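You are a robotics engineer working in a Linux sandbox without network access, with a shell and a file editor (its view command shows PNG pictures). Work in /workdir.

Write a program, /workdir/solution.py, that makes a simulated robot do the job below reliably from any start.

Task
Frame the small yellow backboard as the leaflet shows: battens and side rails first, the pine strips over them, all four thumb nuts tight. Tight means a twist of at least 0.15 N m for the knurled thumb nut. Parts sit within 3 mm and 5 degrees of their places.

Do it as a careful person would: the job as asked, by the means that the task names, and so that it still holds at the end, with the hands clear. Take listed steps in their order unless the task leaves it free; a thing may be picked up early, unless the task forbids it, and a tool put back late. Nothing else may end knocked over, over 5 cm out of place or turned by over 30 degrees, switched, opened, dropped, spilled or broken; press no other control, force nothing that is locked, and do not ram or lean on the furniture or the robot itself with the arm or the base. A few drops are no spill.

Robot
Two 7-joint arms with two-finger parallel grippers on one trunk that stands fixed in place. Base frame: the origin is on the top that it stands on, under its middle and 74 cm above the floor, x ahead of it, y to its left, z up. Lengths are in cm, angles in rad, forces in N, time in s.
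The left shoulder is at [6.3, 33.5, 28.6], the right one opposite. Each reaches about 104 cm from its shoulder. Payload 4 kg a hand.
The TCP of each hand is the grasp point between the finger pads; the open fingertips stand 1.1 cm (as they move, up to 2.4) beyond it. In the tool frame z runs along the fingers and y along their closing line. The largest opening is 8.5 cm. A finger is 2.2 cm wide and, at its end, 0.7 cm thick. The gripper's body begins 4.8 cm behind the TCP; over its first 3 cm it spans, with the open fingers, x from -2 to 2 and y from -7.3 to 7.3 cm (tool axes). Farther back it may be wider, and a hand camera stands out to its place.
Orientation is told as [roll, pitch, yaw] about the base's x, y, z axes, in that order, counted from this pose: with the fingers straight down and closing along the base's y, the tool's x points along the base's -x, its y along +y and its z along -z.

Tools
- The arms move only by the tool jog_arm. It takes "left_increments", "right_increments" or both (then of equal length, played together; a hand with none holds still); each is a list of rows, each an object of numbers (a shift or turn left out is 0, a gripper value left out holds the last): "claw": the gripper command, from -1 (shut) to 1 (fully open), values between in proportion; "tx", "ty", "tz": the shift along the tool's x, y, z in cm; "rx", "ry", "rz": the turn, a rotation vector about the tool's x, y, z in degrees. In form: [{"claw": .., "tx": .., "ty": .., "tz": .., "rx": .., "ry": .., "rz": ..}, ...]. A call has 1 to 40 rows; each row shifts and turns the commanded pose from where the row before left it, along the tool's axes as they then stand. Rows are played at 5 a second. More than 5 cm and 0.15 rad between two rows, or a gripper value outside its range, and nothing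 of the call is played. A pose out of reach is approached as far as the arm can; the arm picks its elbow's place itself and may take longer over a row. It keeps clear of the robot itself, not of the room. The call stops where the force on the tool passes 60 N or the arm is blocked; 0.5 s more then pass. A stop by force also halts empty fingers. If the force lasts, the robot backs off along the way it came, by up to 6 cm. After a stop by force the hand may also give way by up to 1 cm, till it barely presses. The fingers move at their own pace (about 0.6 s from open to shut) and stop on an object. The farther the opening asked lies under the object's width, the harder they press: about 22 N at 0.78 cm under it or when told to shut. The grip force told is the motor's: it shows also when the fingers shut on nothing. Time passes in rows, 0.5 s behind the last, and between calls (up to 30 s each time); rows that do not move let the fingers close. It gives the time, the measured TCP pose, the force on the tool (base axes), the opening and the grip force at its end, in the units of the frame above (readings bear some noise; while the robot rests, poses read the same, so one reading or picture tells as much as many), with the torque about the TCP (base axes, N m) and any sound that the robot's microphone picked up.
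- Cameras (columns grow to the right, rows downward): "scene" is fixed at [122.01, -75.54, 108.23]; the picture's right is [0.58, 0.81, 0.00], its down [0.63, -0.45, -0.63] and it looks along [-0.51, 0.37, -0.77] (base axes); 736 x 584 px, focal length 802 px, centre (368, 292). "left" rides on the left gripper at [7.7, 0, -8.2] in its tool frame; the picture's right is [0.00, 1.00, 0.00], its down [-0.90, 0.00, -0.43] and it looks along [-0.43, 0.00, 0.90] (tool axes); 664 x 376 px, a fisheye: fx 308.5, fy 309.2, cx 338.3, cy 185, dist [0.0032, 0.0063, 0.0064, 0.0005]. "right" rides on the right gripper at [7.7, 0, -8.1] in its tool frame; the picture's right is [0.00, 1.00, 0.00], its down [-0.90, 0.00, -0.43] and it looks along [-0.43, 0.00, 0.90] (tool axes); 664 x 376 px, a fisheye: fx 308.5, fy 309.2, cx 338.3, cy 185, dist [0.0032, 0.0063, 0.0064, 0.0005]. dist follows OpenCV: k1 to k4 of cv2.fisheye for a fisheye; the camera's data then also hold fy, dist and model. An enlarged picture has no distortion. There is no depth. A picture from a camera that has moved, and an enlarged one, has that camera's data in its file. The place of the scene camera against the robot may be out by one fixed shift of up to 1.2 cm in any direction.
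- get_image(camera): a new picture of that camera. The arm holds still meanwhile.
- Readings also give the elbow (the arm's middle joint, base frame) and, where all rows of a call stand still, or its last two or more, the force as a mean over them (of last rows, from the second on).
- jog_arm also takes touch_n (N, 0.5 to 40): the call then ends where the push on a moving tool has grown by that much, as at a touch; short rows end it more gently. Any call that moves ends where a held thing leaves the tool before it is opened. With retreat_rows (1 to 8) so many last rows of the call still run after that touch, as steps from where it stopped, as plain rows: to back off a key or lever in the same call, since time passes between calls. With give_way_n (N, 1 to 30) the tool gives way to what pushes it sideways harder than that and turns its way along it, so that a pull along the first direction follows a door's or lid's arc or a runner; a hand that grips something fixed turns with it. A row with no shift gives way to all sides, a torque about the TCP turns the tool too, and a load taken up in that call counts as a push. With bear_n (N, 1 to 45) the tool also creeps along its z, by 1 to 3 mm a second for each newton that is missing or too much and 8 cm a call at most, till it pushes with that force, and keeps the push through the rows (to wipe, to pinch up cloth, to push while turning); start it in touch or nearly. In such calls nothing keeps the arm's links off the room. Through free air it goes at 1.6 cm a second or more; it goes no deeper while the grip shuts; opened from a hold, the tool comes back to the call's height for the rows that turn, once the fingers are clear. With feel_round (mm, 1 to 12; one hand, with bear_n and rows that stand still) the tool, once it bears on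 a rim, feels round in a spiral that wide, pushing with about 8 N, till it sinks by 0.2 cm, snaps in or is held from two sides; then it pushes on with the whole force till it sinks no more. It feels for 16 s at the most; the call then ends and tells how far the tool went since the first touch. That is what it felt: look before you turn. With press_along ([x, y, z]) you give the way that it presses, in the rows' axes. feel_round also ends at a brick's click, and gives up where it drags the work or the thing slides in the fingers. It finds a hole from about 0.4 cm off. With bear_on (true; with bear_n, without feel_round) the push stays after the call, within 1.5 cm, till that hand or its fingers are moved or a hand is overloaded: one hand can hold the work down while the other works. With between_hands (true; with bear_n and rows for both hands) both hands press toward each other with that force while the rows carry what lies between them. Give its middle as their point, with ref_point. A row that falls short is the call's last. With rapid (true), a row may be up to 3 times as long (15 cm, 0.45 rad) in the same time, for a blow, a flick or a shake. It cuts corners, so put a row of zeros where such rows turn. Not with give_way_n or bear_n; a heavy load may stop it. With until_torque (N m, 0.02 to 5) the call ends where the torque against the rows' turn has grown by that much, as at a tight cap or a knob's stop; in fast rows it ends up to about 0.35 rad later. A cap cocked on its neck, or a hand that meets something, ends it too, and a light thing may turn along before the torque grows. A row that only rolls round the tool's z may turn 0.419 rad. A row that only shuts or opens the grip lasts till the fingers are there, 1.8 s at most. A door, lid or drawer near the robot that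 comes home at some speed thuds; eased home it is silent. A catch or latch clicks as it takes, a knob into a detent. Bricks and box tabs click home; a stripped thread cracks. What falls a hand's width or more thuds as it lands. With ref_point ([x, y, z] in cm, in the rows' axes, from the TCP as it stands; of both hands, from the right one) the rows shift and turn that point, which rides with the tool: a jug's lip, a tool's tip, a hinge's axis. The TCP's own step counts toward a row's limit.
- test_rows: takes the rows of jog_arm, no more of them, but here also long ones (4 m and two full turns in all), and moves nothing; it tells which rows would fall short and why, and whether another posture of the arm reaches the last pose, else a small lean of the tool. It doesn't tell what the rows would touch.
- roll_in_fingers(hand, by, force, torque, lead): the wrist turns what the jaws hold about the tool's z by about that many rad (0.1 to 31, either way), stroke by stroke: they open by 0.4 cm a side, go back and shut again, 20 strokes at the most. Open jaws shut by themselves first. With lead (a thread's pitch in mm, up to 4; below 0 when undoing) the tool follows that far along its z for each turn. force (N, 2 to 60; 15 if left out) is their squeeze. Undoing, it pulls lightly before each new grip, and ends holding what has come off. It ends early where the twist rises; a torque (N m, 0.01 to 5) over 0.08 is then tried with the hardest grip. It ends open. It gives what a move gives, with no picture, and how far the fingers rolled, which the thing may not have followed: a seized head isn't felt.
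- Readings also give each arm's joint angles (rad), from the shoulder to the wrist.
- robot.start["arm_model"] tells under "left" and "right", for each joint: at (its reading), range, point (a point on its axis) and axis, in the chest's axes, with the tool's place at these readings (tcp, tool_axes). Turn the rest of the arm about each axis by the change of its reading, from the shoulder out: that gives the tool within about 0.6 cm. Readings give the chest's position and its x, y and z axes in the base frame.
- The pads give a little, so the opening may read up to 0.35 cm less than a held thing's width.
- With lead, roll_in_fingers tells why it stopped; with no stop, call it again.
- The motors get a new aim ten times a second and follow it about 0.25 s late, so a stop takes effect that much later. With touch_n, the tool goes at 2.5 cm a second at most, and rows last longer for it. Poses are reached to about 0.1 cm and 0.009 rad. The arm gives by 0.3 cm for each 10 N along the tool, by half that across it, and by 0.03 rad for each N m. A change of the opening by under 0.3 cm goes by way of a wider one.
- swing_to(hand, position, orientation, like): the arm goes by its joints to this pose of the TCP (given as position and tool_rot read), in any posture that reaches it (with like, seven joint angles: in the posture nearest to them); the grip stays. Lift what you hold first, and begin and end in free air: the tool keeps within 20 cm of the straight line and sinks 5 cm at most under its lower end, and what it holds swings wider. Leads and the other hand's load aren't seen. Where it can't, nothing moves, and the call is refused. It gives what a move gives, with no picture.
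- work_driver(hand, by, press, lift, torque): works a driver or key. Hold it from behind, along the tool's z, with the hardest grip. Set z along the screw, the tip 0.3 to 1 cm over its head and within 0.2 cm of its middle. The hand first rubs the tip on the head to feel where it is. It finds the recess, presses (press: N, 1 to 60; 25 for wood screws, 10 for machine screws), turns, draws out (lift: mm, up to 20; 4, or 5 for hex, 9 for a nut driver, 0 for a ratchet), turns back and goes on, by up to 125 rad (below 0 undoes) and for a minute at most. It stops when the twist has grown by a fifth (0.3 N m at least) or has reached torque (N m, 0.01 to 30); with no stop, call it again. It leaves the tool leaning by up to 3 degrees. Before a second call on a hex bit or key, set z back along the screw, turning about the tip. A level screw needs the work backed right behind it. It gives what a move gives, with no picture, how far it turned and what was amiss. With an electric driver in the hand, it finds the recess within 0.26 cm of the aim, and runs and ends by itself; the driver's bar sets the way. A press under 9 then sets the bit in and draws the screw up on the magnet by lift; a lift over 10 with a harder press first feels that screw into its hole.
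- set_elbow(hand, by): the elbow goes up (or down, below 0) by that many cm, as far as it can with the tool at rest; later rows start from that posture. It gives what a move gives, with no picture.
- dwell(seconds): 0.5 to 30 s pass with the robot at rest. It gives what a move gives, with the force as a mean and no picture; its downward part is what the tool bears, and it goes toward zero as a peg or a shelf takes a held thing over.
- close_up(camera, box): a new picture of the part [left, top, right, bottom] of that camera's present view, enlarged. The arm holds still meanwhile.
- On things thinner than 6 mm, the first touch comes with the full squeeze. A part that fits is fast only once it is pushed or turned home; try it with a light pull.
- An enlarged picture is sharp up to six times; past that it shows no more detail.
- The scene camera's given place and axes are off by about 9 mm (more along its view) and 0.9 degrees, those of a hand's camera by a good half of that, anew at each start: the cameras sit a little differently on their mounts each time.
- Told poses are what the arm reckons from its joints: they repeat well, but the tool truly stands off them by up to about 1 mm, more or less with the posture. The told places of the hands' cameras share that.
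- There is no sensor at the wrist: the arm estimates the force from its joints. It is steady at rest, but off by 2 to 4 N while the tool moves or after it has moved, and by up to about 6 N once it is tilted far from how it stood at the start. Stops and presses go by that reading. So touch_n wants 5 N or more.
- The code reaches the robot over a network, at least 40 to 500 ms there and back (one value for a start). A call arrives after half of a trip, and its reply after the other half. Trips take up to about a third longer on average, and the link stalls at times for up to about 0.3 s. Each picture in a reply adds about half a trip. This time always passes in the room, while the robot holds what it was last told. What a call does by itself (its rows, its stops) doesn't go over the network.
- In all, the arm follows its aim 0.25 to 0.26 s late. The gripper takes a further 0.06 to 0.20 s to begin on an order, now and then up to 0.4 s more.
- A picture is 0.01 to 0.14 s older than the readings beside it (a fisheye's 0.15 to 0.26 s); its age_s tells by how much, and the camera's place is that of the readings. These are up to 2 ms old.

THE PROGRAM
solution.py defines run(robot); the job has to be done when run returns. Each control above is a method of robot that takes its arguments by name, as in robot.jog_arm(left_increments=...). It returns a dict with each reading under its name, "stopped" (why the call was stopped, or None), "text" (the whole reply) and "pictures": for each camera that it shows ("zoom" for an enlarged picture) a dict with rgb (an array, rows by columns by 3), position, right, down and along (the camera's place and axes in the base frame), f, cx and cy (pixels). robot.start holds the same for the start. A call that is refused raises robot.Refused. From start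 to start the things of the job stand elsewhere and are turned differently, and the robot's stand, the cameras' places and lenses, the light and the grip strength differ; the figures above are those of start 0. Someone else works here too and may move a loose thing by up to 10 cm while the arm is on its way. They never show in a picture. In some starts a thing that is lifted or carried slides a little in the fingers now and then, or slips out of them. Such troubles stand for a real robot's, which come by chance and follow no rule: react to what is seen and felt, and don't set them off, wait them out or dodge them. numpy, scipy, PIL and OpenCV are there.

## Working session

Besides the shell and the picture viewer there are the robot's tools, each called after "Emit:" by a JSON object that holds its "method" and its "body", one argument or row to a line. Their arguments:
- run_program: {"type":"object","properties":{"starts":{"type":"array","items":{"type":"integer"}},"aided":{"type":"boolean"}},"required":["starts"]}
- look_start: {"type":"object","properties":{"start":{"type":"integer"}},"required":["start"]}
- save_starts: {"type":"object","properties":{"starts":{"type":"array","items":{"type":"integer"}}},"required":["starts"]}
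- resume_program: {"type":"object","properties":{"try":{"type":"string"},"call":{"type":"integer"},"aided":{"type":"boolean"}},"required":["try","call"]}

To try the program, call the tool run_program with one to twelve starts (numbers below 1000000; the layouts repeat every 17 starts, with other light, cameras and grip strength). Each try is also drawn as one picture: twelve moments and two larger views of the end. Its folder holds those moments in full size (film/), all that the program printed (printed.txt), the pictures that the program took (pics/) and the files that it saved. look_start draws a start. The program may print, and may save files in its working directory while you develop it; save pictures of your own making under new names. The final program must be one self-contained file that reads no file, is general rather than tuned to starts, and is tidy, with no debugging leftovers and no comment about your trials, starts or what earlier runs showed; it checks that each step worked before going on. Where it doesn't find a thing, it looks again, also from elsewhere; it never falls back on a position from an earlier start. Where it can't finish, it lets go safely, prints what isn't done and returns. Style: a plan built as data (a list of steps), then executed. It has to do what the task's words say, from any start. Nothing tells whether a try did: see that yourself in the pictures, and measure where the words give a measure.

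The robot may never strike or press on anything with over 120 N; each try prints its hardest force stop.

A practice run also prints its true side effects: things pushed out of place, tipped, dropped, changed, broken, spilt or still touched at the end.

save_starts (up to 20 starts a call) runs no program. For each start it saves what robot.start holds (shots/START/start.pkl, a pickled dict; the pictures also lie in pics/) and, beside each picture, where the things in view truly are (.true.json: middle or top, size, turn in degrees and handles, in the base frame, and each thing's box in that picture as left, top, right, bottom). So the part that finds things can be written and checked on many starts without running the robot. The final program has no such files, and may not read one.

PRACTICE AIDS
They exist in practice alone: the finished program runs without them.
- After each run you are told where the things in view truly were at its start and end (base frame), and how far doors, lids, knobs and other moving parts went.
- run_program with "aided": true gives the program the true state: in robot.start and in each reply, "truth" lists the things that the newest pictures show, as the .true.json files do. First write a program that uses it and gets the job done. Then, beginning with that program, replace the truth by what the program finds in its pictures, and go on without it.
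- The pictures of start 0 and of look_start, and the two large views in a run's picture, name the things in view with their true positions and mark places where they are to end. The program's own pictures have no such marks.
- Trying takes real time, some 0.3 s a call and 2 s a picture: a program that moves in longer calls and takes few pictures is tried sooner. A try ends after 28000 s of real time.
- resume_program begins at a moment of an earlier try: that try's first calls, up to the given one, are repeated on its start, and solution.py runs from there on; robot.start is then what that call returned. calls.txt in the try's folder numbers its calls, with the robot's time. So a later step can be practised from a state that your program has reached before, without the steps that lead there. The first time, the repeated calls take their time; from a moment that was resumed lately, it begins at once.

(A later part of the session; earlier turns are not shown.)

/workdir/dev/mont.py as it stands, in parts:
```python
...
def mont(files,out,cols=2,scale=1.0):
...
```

```bash
cd /workdir; cat dev/dims.py; cat dev/mont.py; ls shots/0 shots/0/pics; cat shots/0/pics/000_scene.true.json | head -c 3000
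```

```text
import numpy as np,pickle,cv2,sys
from scipy.spatial.transform import Rotation as Rot
from scipy.optimize import least_squares
L=pickle.load(open('runs/004_start1/log.pkl','rb'))
def circle(c,r,n):
    a=np.arange(n)*2*np.pi/n; return c+np.c_[r*np.cos(a),r*np.sin(a),0*a],np.c_[-np.sin(a),np.cos(a),0*a]
def line(a,b,n):
    a=np.array(a,float);b=np.array(b,float);s=(np.arange(n)+.5)/n; return a+s[:,None]*(b-a),np.tile((b-a)/np.linalg.norm(b-a),(n,1))
D0=dict(bt=1.8,dx=6.,dy=4.,sx=12.8,sy=8.8,dh=4.7,dr=.4,dt=.28,dc=.12,sh=5.9,sr=.3,st=.2,sc=.1,bx=14,by=10,hr=.45,hs=.36,hx=6,hy=4,hsx=12.8,hsy=8.8,nr=1.25,nh=.33,n1x=57.8,n1y=-28.1,n2x=57.6,n2y=-35.3)
names=list(D0)
def model(d,cam):
    E=[];C=np.array([52,-12.5,0])
    cs=[(-1,-1),(1,-1),(1,1),(-1,1)]
    for i in range(4):
        a,b=cs[i],cs[(i+1)%4]; E.append(line(C+[a[0]*d['bx'],a[1]*d['by'],d['bt']],C+[b[0]*d['bx'],b[1]*d['by'],d['bt']],40))
    for a,b in cs:
        for x,y,h,r,t,c in ((d['dx'],d['sy'],d['dh'],d['dr'],d['dt'],d['dc']),(d['sx'],d['dy'],d['dh'],d['dr'],d['dt'],d['dc']),(d['sx'],d['sy'],d['sh'],d['sr'],d['st'],d['sc'])):
            p=C+[a*x,b*y,0]; E.append(circle(p+[0,0,h],t,12)); E.append(circle(p+[0,0,h-c],r,12))
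            v=(cam-p)[:2]; v/=np.linalg.norm(v); w=np.array([-v[1],v[0],0])
            for s in(-1,1): E.append(line(p+s*r*w+[0,0,d['bt']+.2],p+s*r*w+[0,0,h-c-.1],8))
            a0=np.arctan2(v[1],v[0])+np.linspace(-1,1,5); E.append((p+np.c_[r*np.cos(a0),r*np.sin(a0),0*a0+d['bt']],np.c_[-np.sin(a0),np.cos(a0),0*a0]))
    for x,z,l,hs in ((71,2.7,28,(('hx','hr'),('hsx','hs'))),(76.5,2.7,15.1,(('hy','hr'),)),(82,2.1,20,(('hy','hr'),('hsy','hs'))),(87.5,2.1,23.1,(('hx','hr'),))):
        for a,b in hs:
            for s in(-1,1): E.append(circle(np.array([x,-17+s*d[a],z]),d[b],16))
        for s in(-1,1):
            E.append(line([x+s*1.2,-17-l/2,z],[x+s*1.2,-17+l/2,z],20)); E.append(line([x-1.2,-17+s*l/2,z],[x+1.2,-17+s*l/2,z],5))
    for p in([d['n1x'],d['n1y'],2.1],[d['n2x'],d['n2y'],1.2]):
        E.append(circle(np.array(p),d['nr'],24));E.append(circle(np.array(p),d['nh'],16))
    return np.vstack([e[0] for e in E]),np.vstack([e[1] for e in E])
V=[l['pic'] for l in L if l['pic']['f']>400]
groups=[];last=None
for p in V:
    if last is None or np.linalg.norm(p['position']-last)>.5: groups.append(len(set(groups)))
    else: groups.append(groups[-1])
    last=p['position']
G=max(groups)+1
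def camera(i,x):
    p=V[i];R=np.array([p['right'],p['down'],p['along']]);u,_,vt=np.linalg.svd(R);R=u@vt
    e=x[:6]+x[6+6*groups[i]:12+6*groups[i]]
    return Rot.from_rotvec(e[3:]).as_matrix()@R,p['position']+R.T@e[:3]
def proj(i,x,P):
    R,c=camera(i,x);q=(P-c)@R.T;p=V[i];return np.c_[p['cx']+p['f']*q[:,0]/q[:,2],p['cy']+p['f']*q[:,1]/q[:,2]],q[:,2]
def dd(x): return dict(zip(names,np.array(list(D0.values()))+x[6+6*G:]))
x=np.zeros(6+6*G+len(D0));sig=np.r_[[.5]*3,[.02]*3,([.05]*3+[.001]*3)*G,[.1]*len(D0)]
for it,reach in enumerate([.6,.4,.3,.2,.2,.1,.06,.04,.04]):
    M=[]
    for i,p in enumerate(V):
        if it<3 and p['f']>800: continue
        cam=camera(i,x)[1];P,T=model(dd(x),cam);uv,z=proj(i,x,P);t=proj(i,x,P+.01*T)[0]-uv;t/=np.linalg.norm(t,axis=1)[:,None];n=np.c_[-t[:,1],t[:,0]]
        ok=np.where((z>1)&(uv>10).all(1)&(uv<654).all(1))[0]
        if it<0: ok=ok[(ok<160)|(ok>=160+12*45)]
        if not len(ok): continue
        r=np.maximum(2,reach*p['f']/z[ok]);s=np.linspace(-1,1,41)[None]*r[:,None]
        img=cv2.GaussianBlur(p['rgb'].astype(np.float32),(0,0),max(.7,np.median(r)/15))
        pr=cv2.remap(img,(uv[ok,0,None]+s*n[ok,0,None]-.5).astype(np.float32),(uv[ok,1,None]+s*n[ok,1,None]-.5).astype(np.float32),cv2.INTER_CUBIC)
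        g=np.linalg.norm(pr[:,2:]-pr[:,:-2],axis=2)/(r[:,None]/10);s=s[:,1:-1]
        k=(g*np.exp(-(s/r[:,None])**2)*np.c_[0*r,(g[:,1:-1]>g[:,2:])&(g[:,1:-1]>=g[:,:-2]),0*r]).argmax(1);a=np.arange(len(k));good=(k>0)&(g[a,k]>2)
        M.append((i,cam,ok[good],(uv[ok]+s[a,k][:,None]*n[ok])[good],n[ok][good],np.minimum(1,g[a,k][good]/10)))
    def res(x):
        return np.concatenate([w*((proj(i,x,model(dd(x),cam)[0][ok])[0]-tg)*n).sum(1)/max(1,V[i]['f']/800) for i,cam,ok,tg,n,w in M]+[x/sig*.5])
    r=least_squares(res,x,loss='cauchy',f_scale=max(.4,reach*5),max_nfev=4,x_scale=sig);x=r.x
    print(reach,np.median(abs(r.fun)))
print({k:round(float(v),3) for k,v in dd(x).items()});print(x[:6].round(4));print(x[6:6+6*G].reshape(-1,6).round(4))
ims=[]
for i,p in enumerate(V):
    im=p['rgb'].copy();uv,z=proj(i,x,model(dd(x),camera(i,x)[1])[0])
    for u in uv[z>1]:
        if abs(u).max()<2000: cv2.circle(im,(int(u[0]),int(u[1])),1,(0,0,255),-1)
    ims.append(im)
sys.path.insert(0,'dev');from mont import mont
mont([ims[i] for i in (0,5,6,7,9,11)],'dev/m0.png',3,.8)
import sys
from PIL import Image
def mont(files,out,cols=2,scale=1.0):
    ims=[Image.open(f).convert('RGB') if isinstance(f,str) else Image.fromarray(f) for f in files]
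    ims=[i.resize((int(i.width*scale),int(i.height*scale)),Image.LANCZOS) for i in ims]
    rows=[ims[i:i+cols] for i in range(0,len(ims),cols)]
    W=max(sum(i.width for i in r) for r in rows);H=sum(max(i.height for i in r) for r in rows)
    M=Image.new('RGB',(W,H));y=0
    for r in rows:
        x=0
        for i in r: M.paste(i,(x,y));x+=i.width
        y+=max(i.height for i in r)
    M.save(out)
if __name__=='__main__':
    mont(sys.argv[4:],sys.argv[1],int(sys.argv[2]),float(sys.argv[3]))
shots/0:
pics
start.pkl

shots/0/pics:
000_left.json
000_left.png
000_left.true.json
000_right.json
000_right.png
000_right.true.json
000_scene.json
000_scene.png
000_scene.true.json
{"time_s": 0.0, "things": [{"name": "small yellow backboard", "centre": [53.8, -12.8, 3.4], "size": [28.0, 20.0, 5.0], "yaw": -3.0, "tilt": 0, "foot_top_z": [0.9, 5.9], "box": [342, 170, 528, 333]}, {"name": "yellow frame batten", "centre": [33.0, -17.0, 1.8], "size": [28.0, 2.4, 1.8], "yaw": 90.0, "tilt": 0, "foot_top_z": [0.9, 2.7], "box": [277, 154, 410, 229]}, {"name": "yellow frame batten", "centre": [71.0, -17.0, 1.8], "size": [28.0, 2.4, 1.8], "yaw": 90.0, "tilt": 0, "foot_top_z": [0.9, 2.7], "box": [404, 280, 548, 376]}, {"name": "brown side rail", "centre": [28.2, -9.1, 1.8], "size": [15.1, 2.4, 1.8], "yaw": 86.0, "tilt": 0, "foot_top_z": [0.9, 2.7], "box": [329, 138, 402, 180]}, {"name": "brown side rail", "centre": [76.5, -17.0, 1.8], "size": [15.1, 2.4, 1.8], "yaw": 90.0, "tilt": 0, "foot_top_z": [0.9, 2.7], "box": [458, 319, 541, 381]}, {"name": "short pine cover strip", "centre": [22.0, -17.0, 1.5], "size": [20.0, 2.4, 1.2], "yaw": 90.0, "tilt": 0, "foot_top_z": [0.9, 2.1], "box": [266, 133, 360, 185]}, {"name": "short pine cover strip", "centre": [82.0, -17.0, 1.5], "size": [20.0, 2.4,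 1.2], "yaw": 90.0, "tilt": 0, "foot_top_z": [0.9, 2.1], "box": [468, 337, 576, 414]}, {"name": "long pine cover strip", "centre": [17.0, -23.4, 1.5], "size": [23.1, 2.4, 1.2], "yaw": -86.0, "tilt": 0, "foot_top_z": [0.9, 2.1], "box": [217, 127, 323, 189]}, {"name": "long pine cover strip", "centre": [90.5, -25.4, 1.5], "size": [23.1, 2.4, 1.2], "yaw": -71.0, "tilt": 0, "foot_top_z": [0.9, 2.1], "box": [471, 383, 564, 510]}, {"name": "knurled thumb nut", "centre": [43.7, -28.3, 1.5], "size": [2.5, 2.5, 1.2], "yaw": 144.0, "tilt": 0, "foot_top_z": [0.9, 2.1], "box": [319, 246, 334, 260]}, {"name": "knurled thumb nut", "centre": [27.2, -30.5, 1.5], "size": [2.5, 2.5, 1.2], "yaw": 174.0, "tilt": 0, "foot_top_z": [0.9, 2.1], "box": [260, 196, 274, 209]}, {"name": "knurled thumb nut", "centre": [66.7, -27.6, 1.5], "size": [2.5, 2.5, 1.2], "yaw": 20.0, "tilt": 0, "foot_top_z": [0.9, 2.1], "box": [401, 332, 417, 348]}, {"name": "knurled thumb nut", "centre": [58.9, -35.2, 0.6], "size": [2.5, 2.5, 1.2], "yaw": -44.0, "tilt": 0, "foot_top_z": [0.0, 1.2], "box": [335, 325, 351, 341]}, {"name": "picture frame leaflet", "centre": [53.7, 13.7, 13.3], "size": [42.0, 19.3, 26.5], "yaw": -5.0, "tilt": 0, "foot_top_z": [0.0, 26.5], "box": [439, 35, 689, 290]}, {"name": "frame work board", "centre": [52.0, -17.0, 0.5], "size": [80.0, 32.0, 0.9], "yaw": 0.0, "tilt": 0, "foot_top_z": [0.0, 0.9], "box": [221, 104, 642, 480]}]}
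```

View /workdir/start0/pics/000_scene.png

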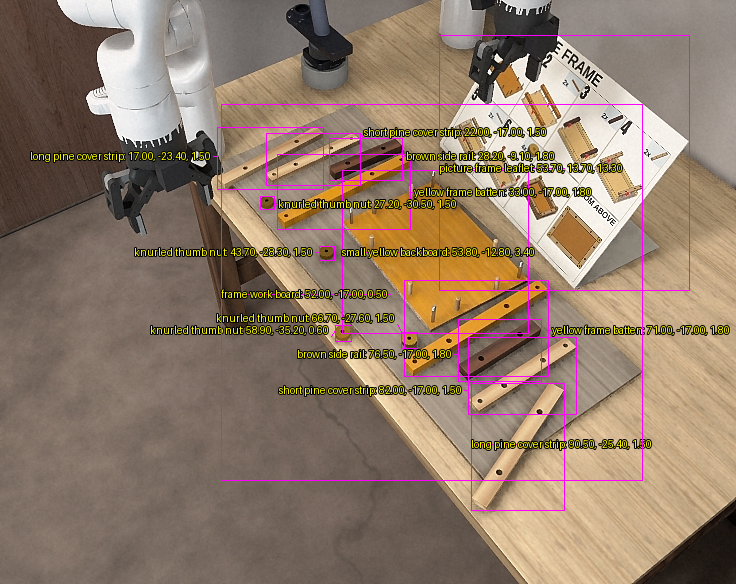

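```bash
cd /workdir; cat > dev/tab.py <<'E'
import json
for i in range(17):
    t=json.load(open(f'shots/{i}/pics/000_scene.true.json'))['things']
    print('L',i)
    s=''
    for x in t:
        n=x['name']; k={'small yellow backboard':'BB','yellow frame batten':'bat','brown side rail':'rail','short pine cover strip':'sh','long pine cover strip':'lg','knurled thumb nut':'nut','picture frame leaflet':'leaf','frame work board':'WB'}.get(n,n)
        s+=f" {k}({x['centre'][0]},{x['centre'][1]},{x['centre'][2]} y{x['yaw']:.0f}"+(f" T{x['tilt']}" if x['tilt'] else '')+')'
    print(s)
E
python3 dev/tab.py
cat > dev/m.py <<'E'
import pickle,sys
sys.path.insert(0,'dev')
from mont import mont
L=pickle.load(open(sys.argv[1]+'/log.pkl','rb'))
mont([l['pic']['rgb'] for l in L][:6],'dev/m0.png',3,.8)
E
python3 dev/m.py runs/010_start28
```

```text
L 0
 BB(53.8,-12.8,3.4 y-3) bat(33.0,-17.0,1.8 y90) bat(71.0,-17.0,1.8 y90) rail(28.2,-9.1,1.8 y86) rail(76.5,-17.0,1.8 y90) sh(22.0,-17.0,1.5 y90) sh(82.0,-17.0,1.5 y90) lg(17.0,-23.4,1.5 y-86) lg(90.5,-25.4,1.5 y-71) nut(43.7,-28.3,1.5 y144) nut(27.2,-30.5,1.5 y174) nut(66.7,-27.6,1.5 y20) nut(58.9,-35.2,0.6 y-44) leaf(53.7,13.7,13.3 y-5) WB(52.0,-17.0,0.5 y0)
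L 1
 BB(52.0,-12.5,3.4 y0) bat(33.0,-17.0,1.8 y90) bat(71.0,-17.0,1.8 y90) rail(27.3,-22.1,1.8 y-79) rail(76.5,-17.0,1.8 y90) sh(22.0,-17.0,1.5 y90) sh(82.0,-17.0,1.5 y90) lg(16.5,-17.0,1.5 y90) lg(87.5,-17.0,1.5 y90) nut(43.4,-25.6,1.5 y73) nut(46.8,-31.9,1.5 y-175) nut(57.6,-35.3,0.6 y59) nut(57.8,-28.1,1.5 y79) leaf(57.0,12.2,13.3 y3) WB(52.0,-17.0,0.5 y0)
L 2
 BB(52.0,-12.5,3.4 y0) bat(33.0,-17.0,1.8 y90) bat(71.0,-17.0,1.8 y90) rail(27.5,-17.0,1.8 y90) rail(76.2,-18.5,1.8 y95) sh(22.0,-17.0,1.5 y90) sh(82.0,-17.0,1.5 y90) lg(10.4,-15.2,1.2 y-89 T90) lg(92.4,-14.3,1.4 y-74 T11) nut(39.1,-35.7,0.6 y124) nut(32.4,-35.2,0.6 y-121) nut(67.3,-35.7,0.6 y120) nut(61.3,-30.5,1.5 y83) leaf(58.5,14.6,13.3 y5) WB(52.0,-17.0,0.5 y0)
L 3
 BB(52.0,-12.5,3.4 y0) bat(33.0,-17.0,1.8 y90) bat(71.0,-17.0,1.8 y90) rail(27.5,-17.0,1.8 y90) rail(76.5,-17.0,1.8 y90) sh(22.0,-17.0,1.5 y90) sh(82.0,-17.0,1.5 y90) lg(15.1,-13.0,1.5 y92) lg(88.5,-13.1,1.5 y-79) nut(41.6,-33.6,1.1 y-163 T51) nut(43.8,-27.9,1.5 y119) nut(71.1,-36.1,0.6 y-172) nut(61.8,-34.3,1.2 y0 T90) leaf(44.5,16.3,13.3 y-1) WB(52.0,-17.0,0.5 y0)
L 4
 BB(52.0,-12.5,3.4 y0) bat(33.0,-17.0,1.8 y90) bat(71.0,-17.0,1.8 y90) rail(27.5,-17.0,1.8 y90) rail(76.5,-17.0,1.8 y90) sh(22.0,-17.0,1.5 y90) sh(82.3,-24.8,1.5 y96) lg(16.5,-17.0,1.5 y90) lg(97.2,-14.8,1.2 y147 T3) nut(41.4,-35.3,0.6 y-152) nut(49.4,-25.9,1.5 y-110) nut(61.3,-31.2,1.5 y38) nut(66.2,-30.4,1.5 y-166) leaf(44.1,15.4,13.3 y8) WB(52.0,-17.0,0.5 y0)
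L 5
 BB(52.0,-12.5,3.4 y0) bat(33.0,-17.0,1.8 y90) bat(71.0,-17.0,1.8 y90) rail(27.5,-17.0,1.8 y90) rail(76.5,-17.0,1.8 y90) sh(22.0,-17.0,1.5 y90) sh(83.5,-9.9,1.5 y71) lg(10.7,-14.9,1.2 y-84 T15) lg(90.8,-11.9,1.5 y-91) nut(52.9,-36.0,0.6 y-16) nut(28.7,-31.9,1.5 y-52) nut(55.5,-28.2,1.5 y0) nut(62.3,-31.9,1.5 y-62) leaf(55.0,13.8,13.3 y-3) WB(52.0,-17.0,0.5 y0)
L 6
 BB(52.0,-12.5,3.4 y0) bat(33.0,-17.0,1.8 y90) bat(71.0,-17.0,1.8 y90) rail(27.5,-17.0,1.8 y90) rail(76.6,-24.6,1.8 y-98) sh(22.8,-20.1,1.5 y96) sh(82.0,-17.0,1.5 y90) lg(14.0,-9.1,1.5 y-102) lg(98.5,-14.4,0.6 y100) nut(43.6,-30.8,1.5 y104) nut(36.7,-35.7,0.6 y128) nut(69.1,-36.0,0.6 y5) nut(54.8,-32.1,1.5 y161) leaf(58.9,14.4,13.3 y-6) WB(52.0,-17.0,0.5 y0)
L 7
 BB(52.0,-12.5,3.4 y0) bat(33.0,-17.0,1.8 y90) bat(71.0,-17.0,1.8 y90) rail(27.5,-17.0,1.8 y90) rail(76.5,-17.0,1.8 y90) sh(22.0,-17.0,1.5 y90) sh(83.3,-22.7,1.5 y89) lg(8.8,-13.1,0.6 y85) lg(92.5,-13.8,1.4 y76 T12) nut(46.6,-33.7,1.1 y-173 T53) nut(41.8,-34.2,1.2 y-175 T90) nut(67.6,-35.5,0.6 y-90) nut(62.5,-32.0,1.5 y-55) leaf(57.4,15.7,13.3 y-11) WB(52.0,-17.0,0.5 y0)
L 8
 BB(52.0,-12.5,3.4 y0) bat(33.0,-17.0,1.8 y90) bat(71.0,-17.0,1.8 y90) rail(27.5,-17.0,1.8 y90) rail(76.5,-17.0,1.8 y90) sh(23.0,-22.4,1.5 y-85) sh(82.0,-17.0,1.5 y90) lg(15.2,-11.7,1.5 y102) lg(97.8,-22.2,1.1 y125 T4) nut(45.3,-26.0,1.5 y34) nut(50.6,-30.3,1.5 y37) nut(56.5,-29.6,1.5 y109) nut(77.9,-32.4,1.5 y6) leaf(51.3,16.5,13.3 y6) WB(52.0,-17.0,0.5 y0)
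L 9
 BB(52.0,-12.5,3.4 y0) bat(33.0,-17.0,1.8 y90) bat(71.0,-17.0,1.8 y90) rail(27.5,-17.0,1.8 y90) rail(76.8,-23.1,1.8 y-100) sh(22.0,-17.0,1.5 y90) sh(82.0,-17.0,1.5 y90) lg(11.3,-14.9,1.3 y-100 T14) lg(93.0,-25.2,1.4 y51 T6) nut(46.7,-34.2,1.2 y-176 T90) nut(27.7,-29.0,1.5 y-117) nut(70.9,-36.2,0.6 y175) nut(62.9,-33.7,1.1 y101 T47) leaf(44.9,13.1,13.3 y1) WB(52.0,-17.0,0.5 y0)
L 10
 BB(52.0,-12.5,3.4 y0) bat(33.0,-17.0,1.8 y90) bat(71.0,-17.0,1.8 y90) rail(27.5,-17.0,1.8 y90) rail(76.5,-17.0,1.8 y90) sh(21.4,-10.0,1.5 y97) sh(82.0,-17.0,1.5 y90) lg(16.5,-17.0,1.5 y90) lg(91.5,-11.7,1.5 y68) nut(37.7,-27.4,1.5 y120) nut(50.4,-32.5,1.5 y131) nut(65.2,-31.2,1.5 y-27) nut(58.8,-35.9,0.6 y157) leaf(52.1,13.8,13.3 y-5) WB(52.0,-17.0,0.5 y0)
L 11
 BB(52.1,-14.8,3.4 y-179) bat(33.0,-17.0,1.8 y90) bat(71.0,-17.0,1.8 y90) rail(27.5,-17.0,1.8 y90) rail(76.5,-17.0,1.8 y90) sh(22.0,-17.0,1.5 y90) sh(85.6,-21.6,1.5 y93) lg(16.5,-17.0,1.5 y90) lg(90.5,-16.1,1.5 y-89) nut(11.3,-18.0,1.1 y180 T45) nut(46.9,-35.8,0.6 y70) nut(56.6,-36.2,0.6 y90) nut(63.7,-31.4,1.5 y-3) leaf(50.5,16.3,13.3 y-2) WB(52.0,-17.0,0.5 y0)
L 12
 BB(55.7,-14.1,3.4 y-92) bat(33.0,-17.0,1.8 y90) bat(71.0,-17.0,1.8 y90) rail(27.5,-17.0,1.8 y90) rail(76.5,-17.0,1.8 y90) sh(21.6,-7.0,1.5 y93) sh(82.0,-17.0,1.5 y90) lg(16.5,-17.0,1.5 y90) lg(90.4,-18.7,1.5 y76) nut(12.1,-18.0,1.5 y92) nut(39.8,-35.6,0.6 y179) nut(66.2,-34.4,0.6 y166) nut(61.9,-31.2,1.5 y-179) leaf(54.5,16.7,13.3 y14) WB(52.0,-17.0,0.5 y0)
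L 13
 BB(52.0,-12.5,3.4 y0) bat(33.0,-17.0,1.8 y90) bat(70.4,-35.2,0.9 y178) rail(27.5,-17.0,1.8 y90) rail(74.8,-10.1,1.8 y93) sh(22.0,-17.0,1.5 y90) sh(81.4,-8.9,1.5 y-102) lg(7.6,-17.7,1.3 y175 T3) lg(87.5,-17.0,1.5 y90) nut(22.2,-29.8,1.5 y-110) nut(44.5,-32.1,1.5 y-5) nut(68.5,-29.5,1.5 y-87) nut(73.6,-21.0,1.5 y74) leaf(42.2,14.3,13.3 y-3) WB(52.0,-17.0,0.5 y0)
L 14
 BB(53.5,-13.1,3.4 y0) bat(34.5,-17.5,1.8 y90) bat(72.5,-17.7,1.8 y90) rail(29.0,-17.5,1.8 y90) rail(78.0,-17.7,1.8 y90) sh(23.5,-17.5,1.5 y90) sh(83.1,-23.6,1.5 y-88) lg(18.0,-17.5,1.5 y90) lg(89.0,-17.7,1.5 y90) nut(24.0,-31.1,1.5 y167) nut(52.2,-31.5,1.5 y23) nut(63.6,-34.5,0.8 y-64 T26) nut(67.0,-28.8,1.5 y109) leaf(60.9,14.6,13.3 y-7) WB(53.5,-17.6,0.5 y0)
L 15
 BB(52.9,-12.5,3.4 y2) bat(34.0,-17.6,1.8 y92) bat(72.0,-16.5,1.8 y92) rail(28.5,-17.7,1.8 y92) rail(77.5,-16.3,1.8 y92) sh(23.0,-17.9,1.5 y92) sh(95.9,-13.1,1.1 y-70 T7) lg(17.1,-22.8,1.5 y90) lg(87.7,-10.2,1.5 y97) nut(46.3,-26.2,1.5 y1) nut(39.6,-34.4,0.8 y74 T24) nut(54.3,-28.3,1.5 y176) nut(62.8,-31.6,1.5 y-82) leaf(60.8,12.7,13.3 y0) WB(53.0,-17.0,0.5 y2)
L 16
 BB(52.0,-12.5,3.4 y0) bat(33.0,-17.0,1.8 y90) bat(71.0,-17.0,1.8 y90) rail(28.8,-9.5,1.8 y-91) rail(76.5,-17.0,1.8 y90) sh(22.0,-17.0,1.5 y90) sh(82.0,-17.0,1.5 y90) lg(16.5,-17.0,1.5 y90) lg(94.1,-23.8,1.2 y110 T7) nut(38.0,-35.8,0.6 y153) nut(48.5,-28.2,1.5 y0) nut(71.2,-35.7,0.6 y126) nut(57.4,-34.4,0.6 y-17) leaf(58.7,15.4,13.3 y-11) WB(52.0,-17.0,0.5 y0)
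```

View /workdir/dev/m0.png

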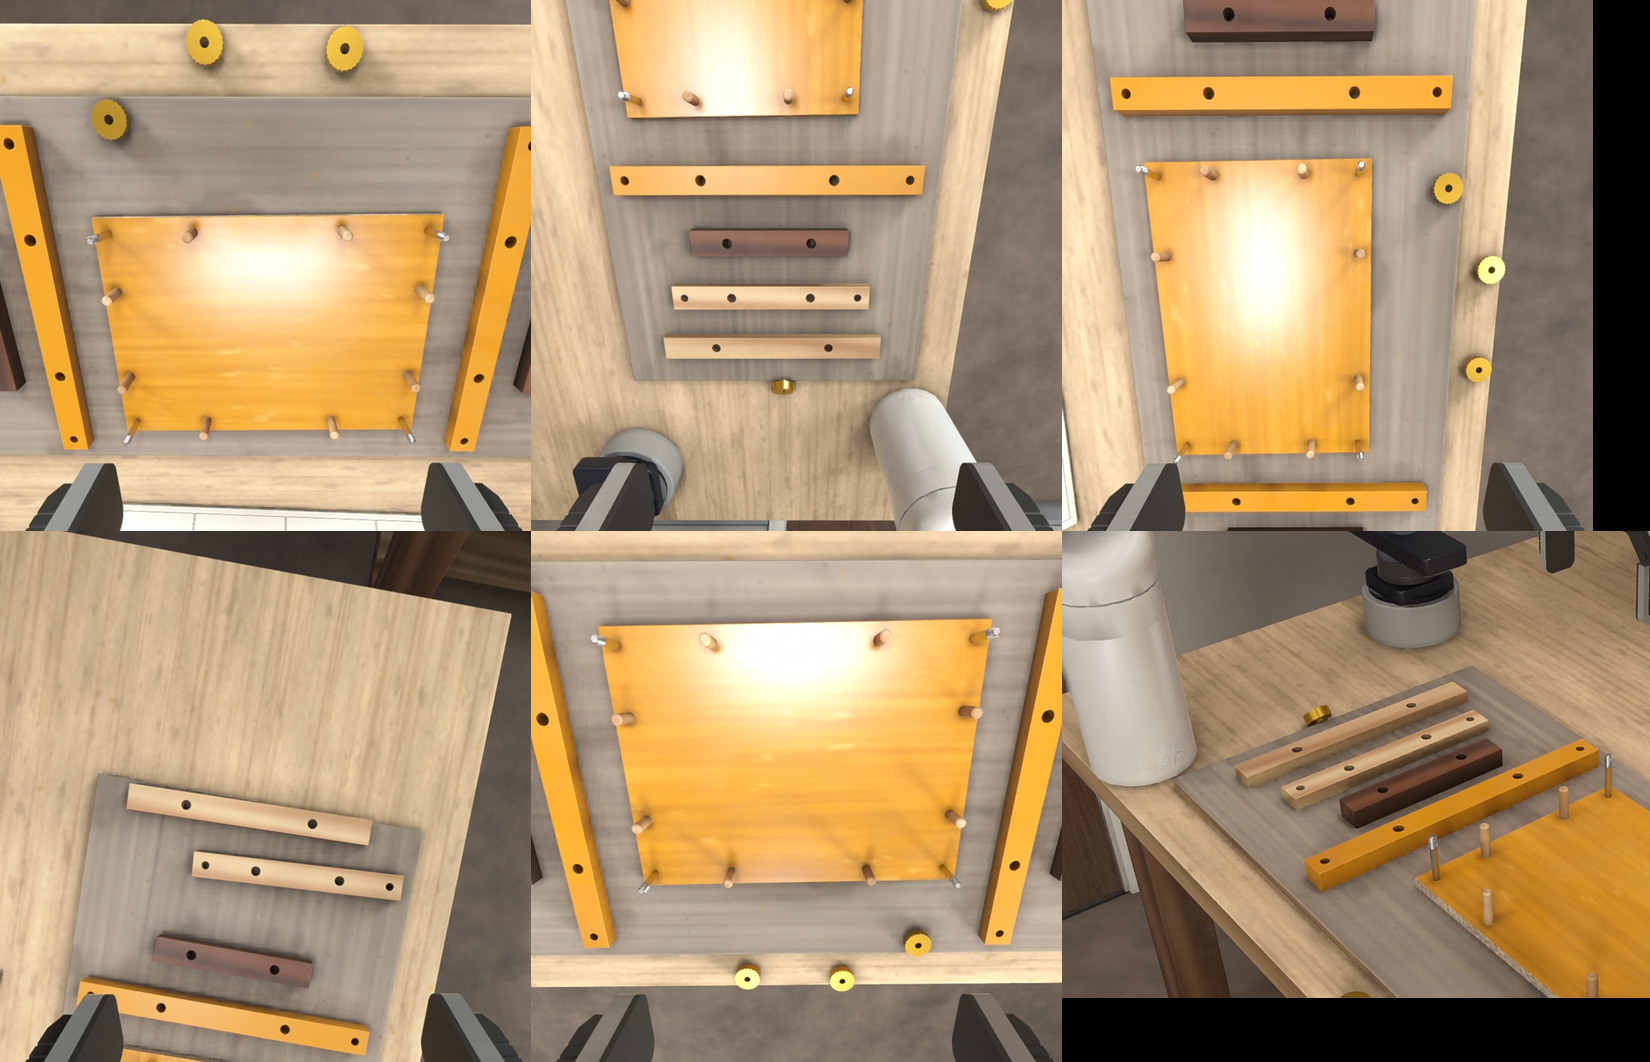

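```bash
cd /workdir; python3 - <<'E'
import pickle,numpy as np,sys
sys.path.insert(0,'dev')
from mont import mont
L=pickle.load(open('runs/010_start19/log.pkl','rb'))
for l in L[:2]:
    print({k:(v if k!='rgb' else v.shape) for k,v in l['pic'].items()}); print({k:v for k,v in l['state'].items() if k.startswith('right')})
M=pickle.load(open('runs/006_start1/log.pkl','rb'))
for i,l in enumerate(M): print(i,l['cam'],l['tag'],l['box'],round(l['pic']['f']),l['state']['right_position'])
s=pickle.load(open('shots/0/start.pkl','rb'))
print(s['arm_model']['right'])
mont([L[1]['pic']['rgb'],L[3]['pic']['rgb'],pickle.load(open('runs/010_start24/log.pkl','rb'))[0]['pic']['rgb']],'dev/m0.png',3,.8)
E
```

```text
{'position': array([ 52.05, -27.99,  37.95]), 'right': array([-1.    , -0.0029, -0.0033]), 'down': array([-0.004 ,  0.9039,  0.4279]), 'along': array([ 0.0018,  0.4279, -0.9038]), 'f': 546.4, 'cx': 332.6, 'cy': 462.7, 'age_s': 0.233, 'rgb': (664, 664, 3)}
{'right_position': [52.03, -20.3, 29.82], 'right_tool_rot': [-0.001, 0.001, 1.573], 'right_ft_force': [0.2, -1.3, 1.3], 'right_moment': [0.11, -0.06, 0.15], 'right_opening': 8.53, 'right_grasp_force': 0.1, 'right_joint angles': [0.246, 0.415, -0.033, 1.358, 0.016, 1.367, -1.85], 'right_elbow': [22.62, -29.41, 67.12], "right joints allow a turn about the tool's z of": [1.396, -5.76], 'right_mean force': [-0.29, -1.46, 1.53]}
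{'position': array([ 33.99, -19.94,  44.82]), 'right': array([-0.0029, -1.    , -0.0013]), 'down': array([-0.9033,  0.0021,  0.429 ]), 'along': array([-0.429 ,  0.0024, -0.9033]), 'f': 546.4, 'cx': 332.6, 'cy': 462.7, 'age_s': 0.224, 'rgb': (664, 664, 3)}
{'right_position': [26.28, -19.9, 36.7], 'right_tool_rot': [-0.002, 0.0, 3.136], 'right_ft_force': [2.0, -0.1, 0.7], 'right_moment': [0.09, 0.36, -0.04], 'right_opening': 8.53, 'right_grasp_force': 0.0, 'right_joint angles': [0.258, -0.173, -0.241, 1.812, -0.044, 1.496, -0.497], 'right_elbow': [-1.0, -35.4, 70.02], "right joints allow a turn about the tool's z of": [3.84, -3.665], 'right_mean force': [2.08, -0.42, 0.84]}
0 right  [200, 0, 476, 376] 441 [51.97, -23.78, 9.24]
1 right  [200, 0, 476, 376] 441 [51.97, -21.31, 9.2]
2 right  [200, 0, 476, 376] 441 [62.2, -12.44, 9.3]
3 right  [200, 0, 476, 376] 441 [64.85, -12.49, 9.16]
4 scene  [np.float64(304.8514435772549), np.float64(161.96288558965637), np.float64(537.6233857559221), np.float64(394.7348277683235)] 1722 [64.8, -12.45, 12.5]
5 right  [200, 0, 476, 376] 441 [36.7, -11.85, 9.5]
6 right  [200, 0, 476, 376] 441 [39.2, -11.94, 9.39]
7 scene  [np.float64(304.8514435772549), np.float64(161.96288558965637), np.float64(537.6233857559221), np.float64(394.7348277683235)] 1722 [39.24, -9.86, 16.31]
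8 right  [280, 180, 400, 300] 1607 [43.42, -25.65, 12.5]
9 right  [280, 180, 400, 330] 1253 [39.21, -21.27, 9.58]
{'at': [0.00593, 0.47229, 0.7737, 1.30603, -0.32498, 1.48964, -2.40454], 'range': [[-3.05433, 3.05433], [-2.19911, 2.19911], [-3.05433, 3.05433], [0.03491, 2.53073], [-3.05433, 3.05433], [-2.04204, 2.04204], [-3.05433, 3.05433]], 'point': [[6.0, -33.0, -12.83], [6.0, -33.54, 0.0], [15.58, -34.12, 18.74], [25.54, -33.6, 37.27], [41.32, -47.11, 35.38], [49.14, -54.19, 34.52], [49.16, -54.18, 17.77]], 'axis': [[0.0, 0.0, 1.0], [-0.006, 1.0, 0.0], [-0.4549, -0.0027, -0.8905], [0.618, 0.7191, -0.3179], [-0.7379, 0.67, 0.0811], [0.6723, 0.7403, 0.0004], [-0.0002, -0.0003, 1.0]], 'slides': [False, False, False, False, False, False, False], 'tcp': [49.16, -54.17, 3.57], 'tool_axes': [[-1.0, 0.0001, -0.0002], [0.0001, 1.0, 0.0003], [0.0002, 0.0003, -1.0]]}
```

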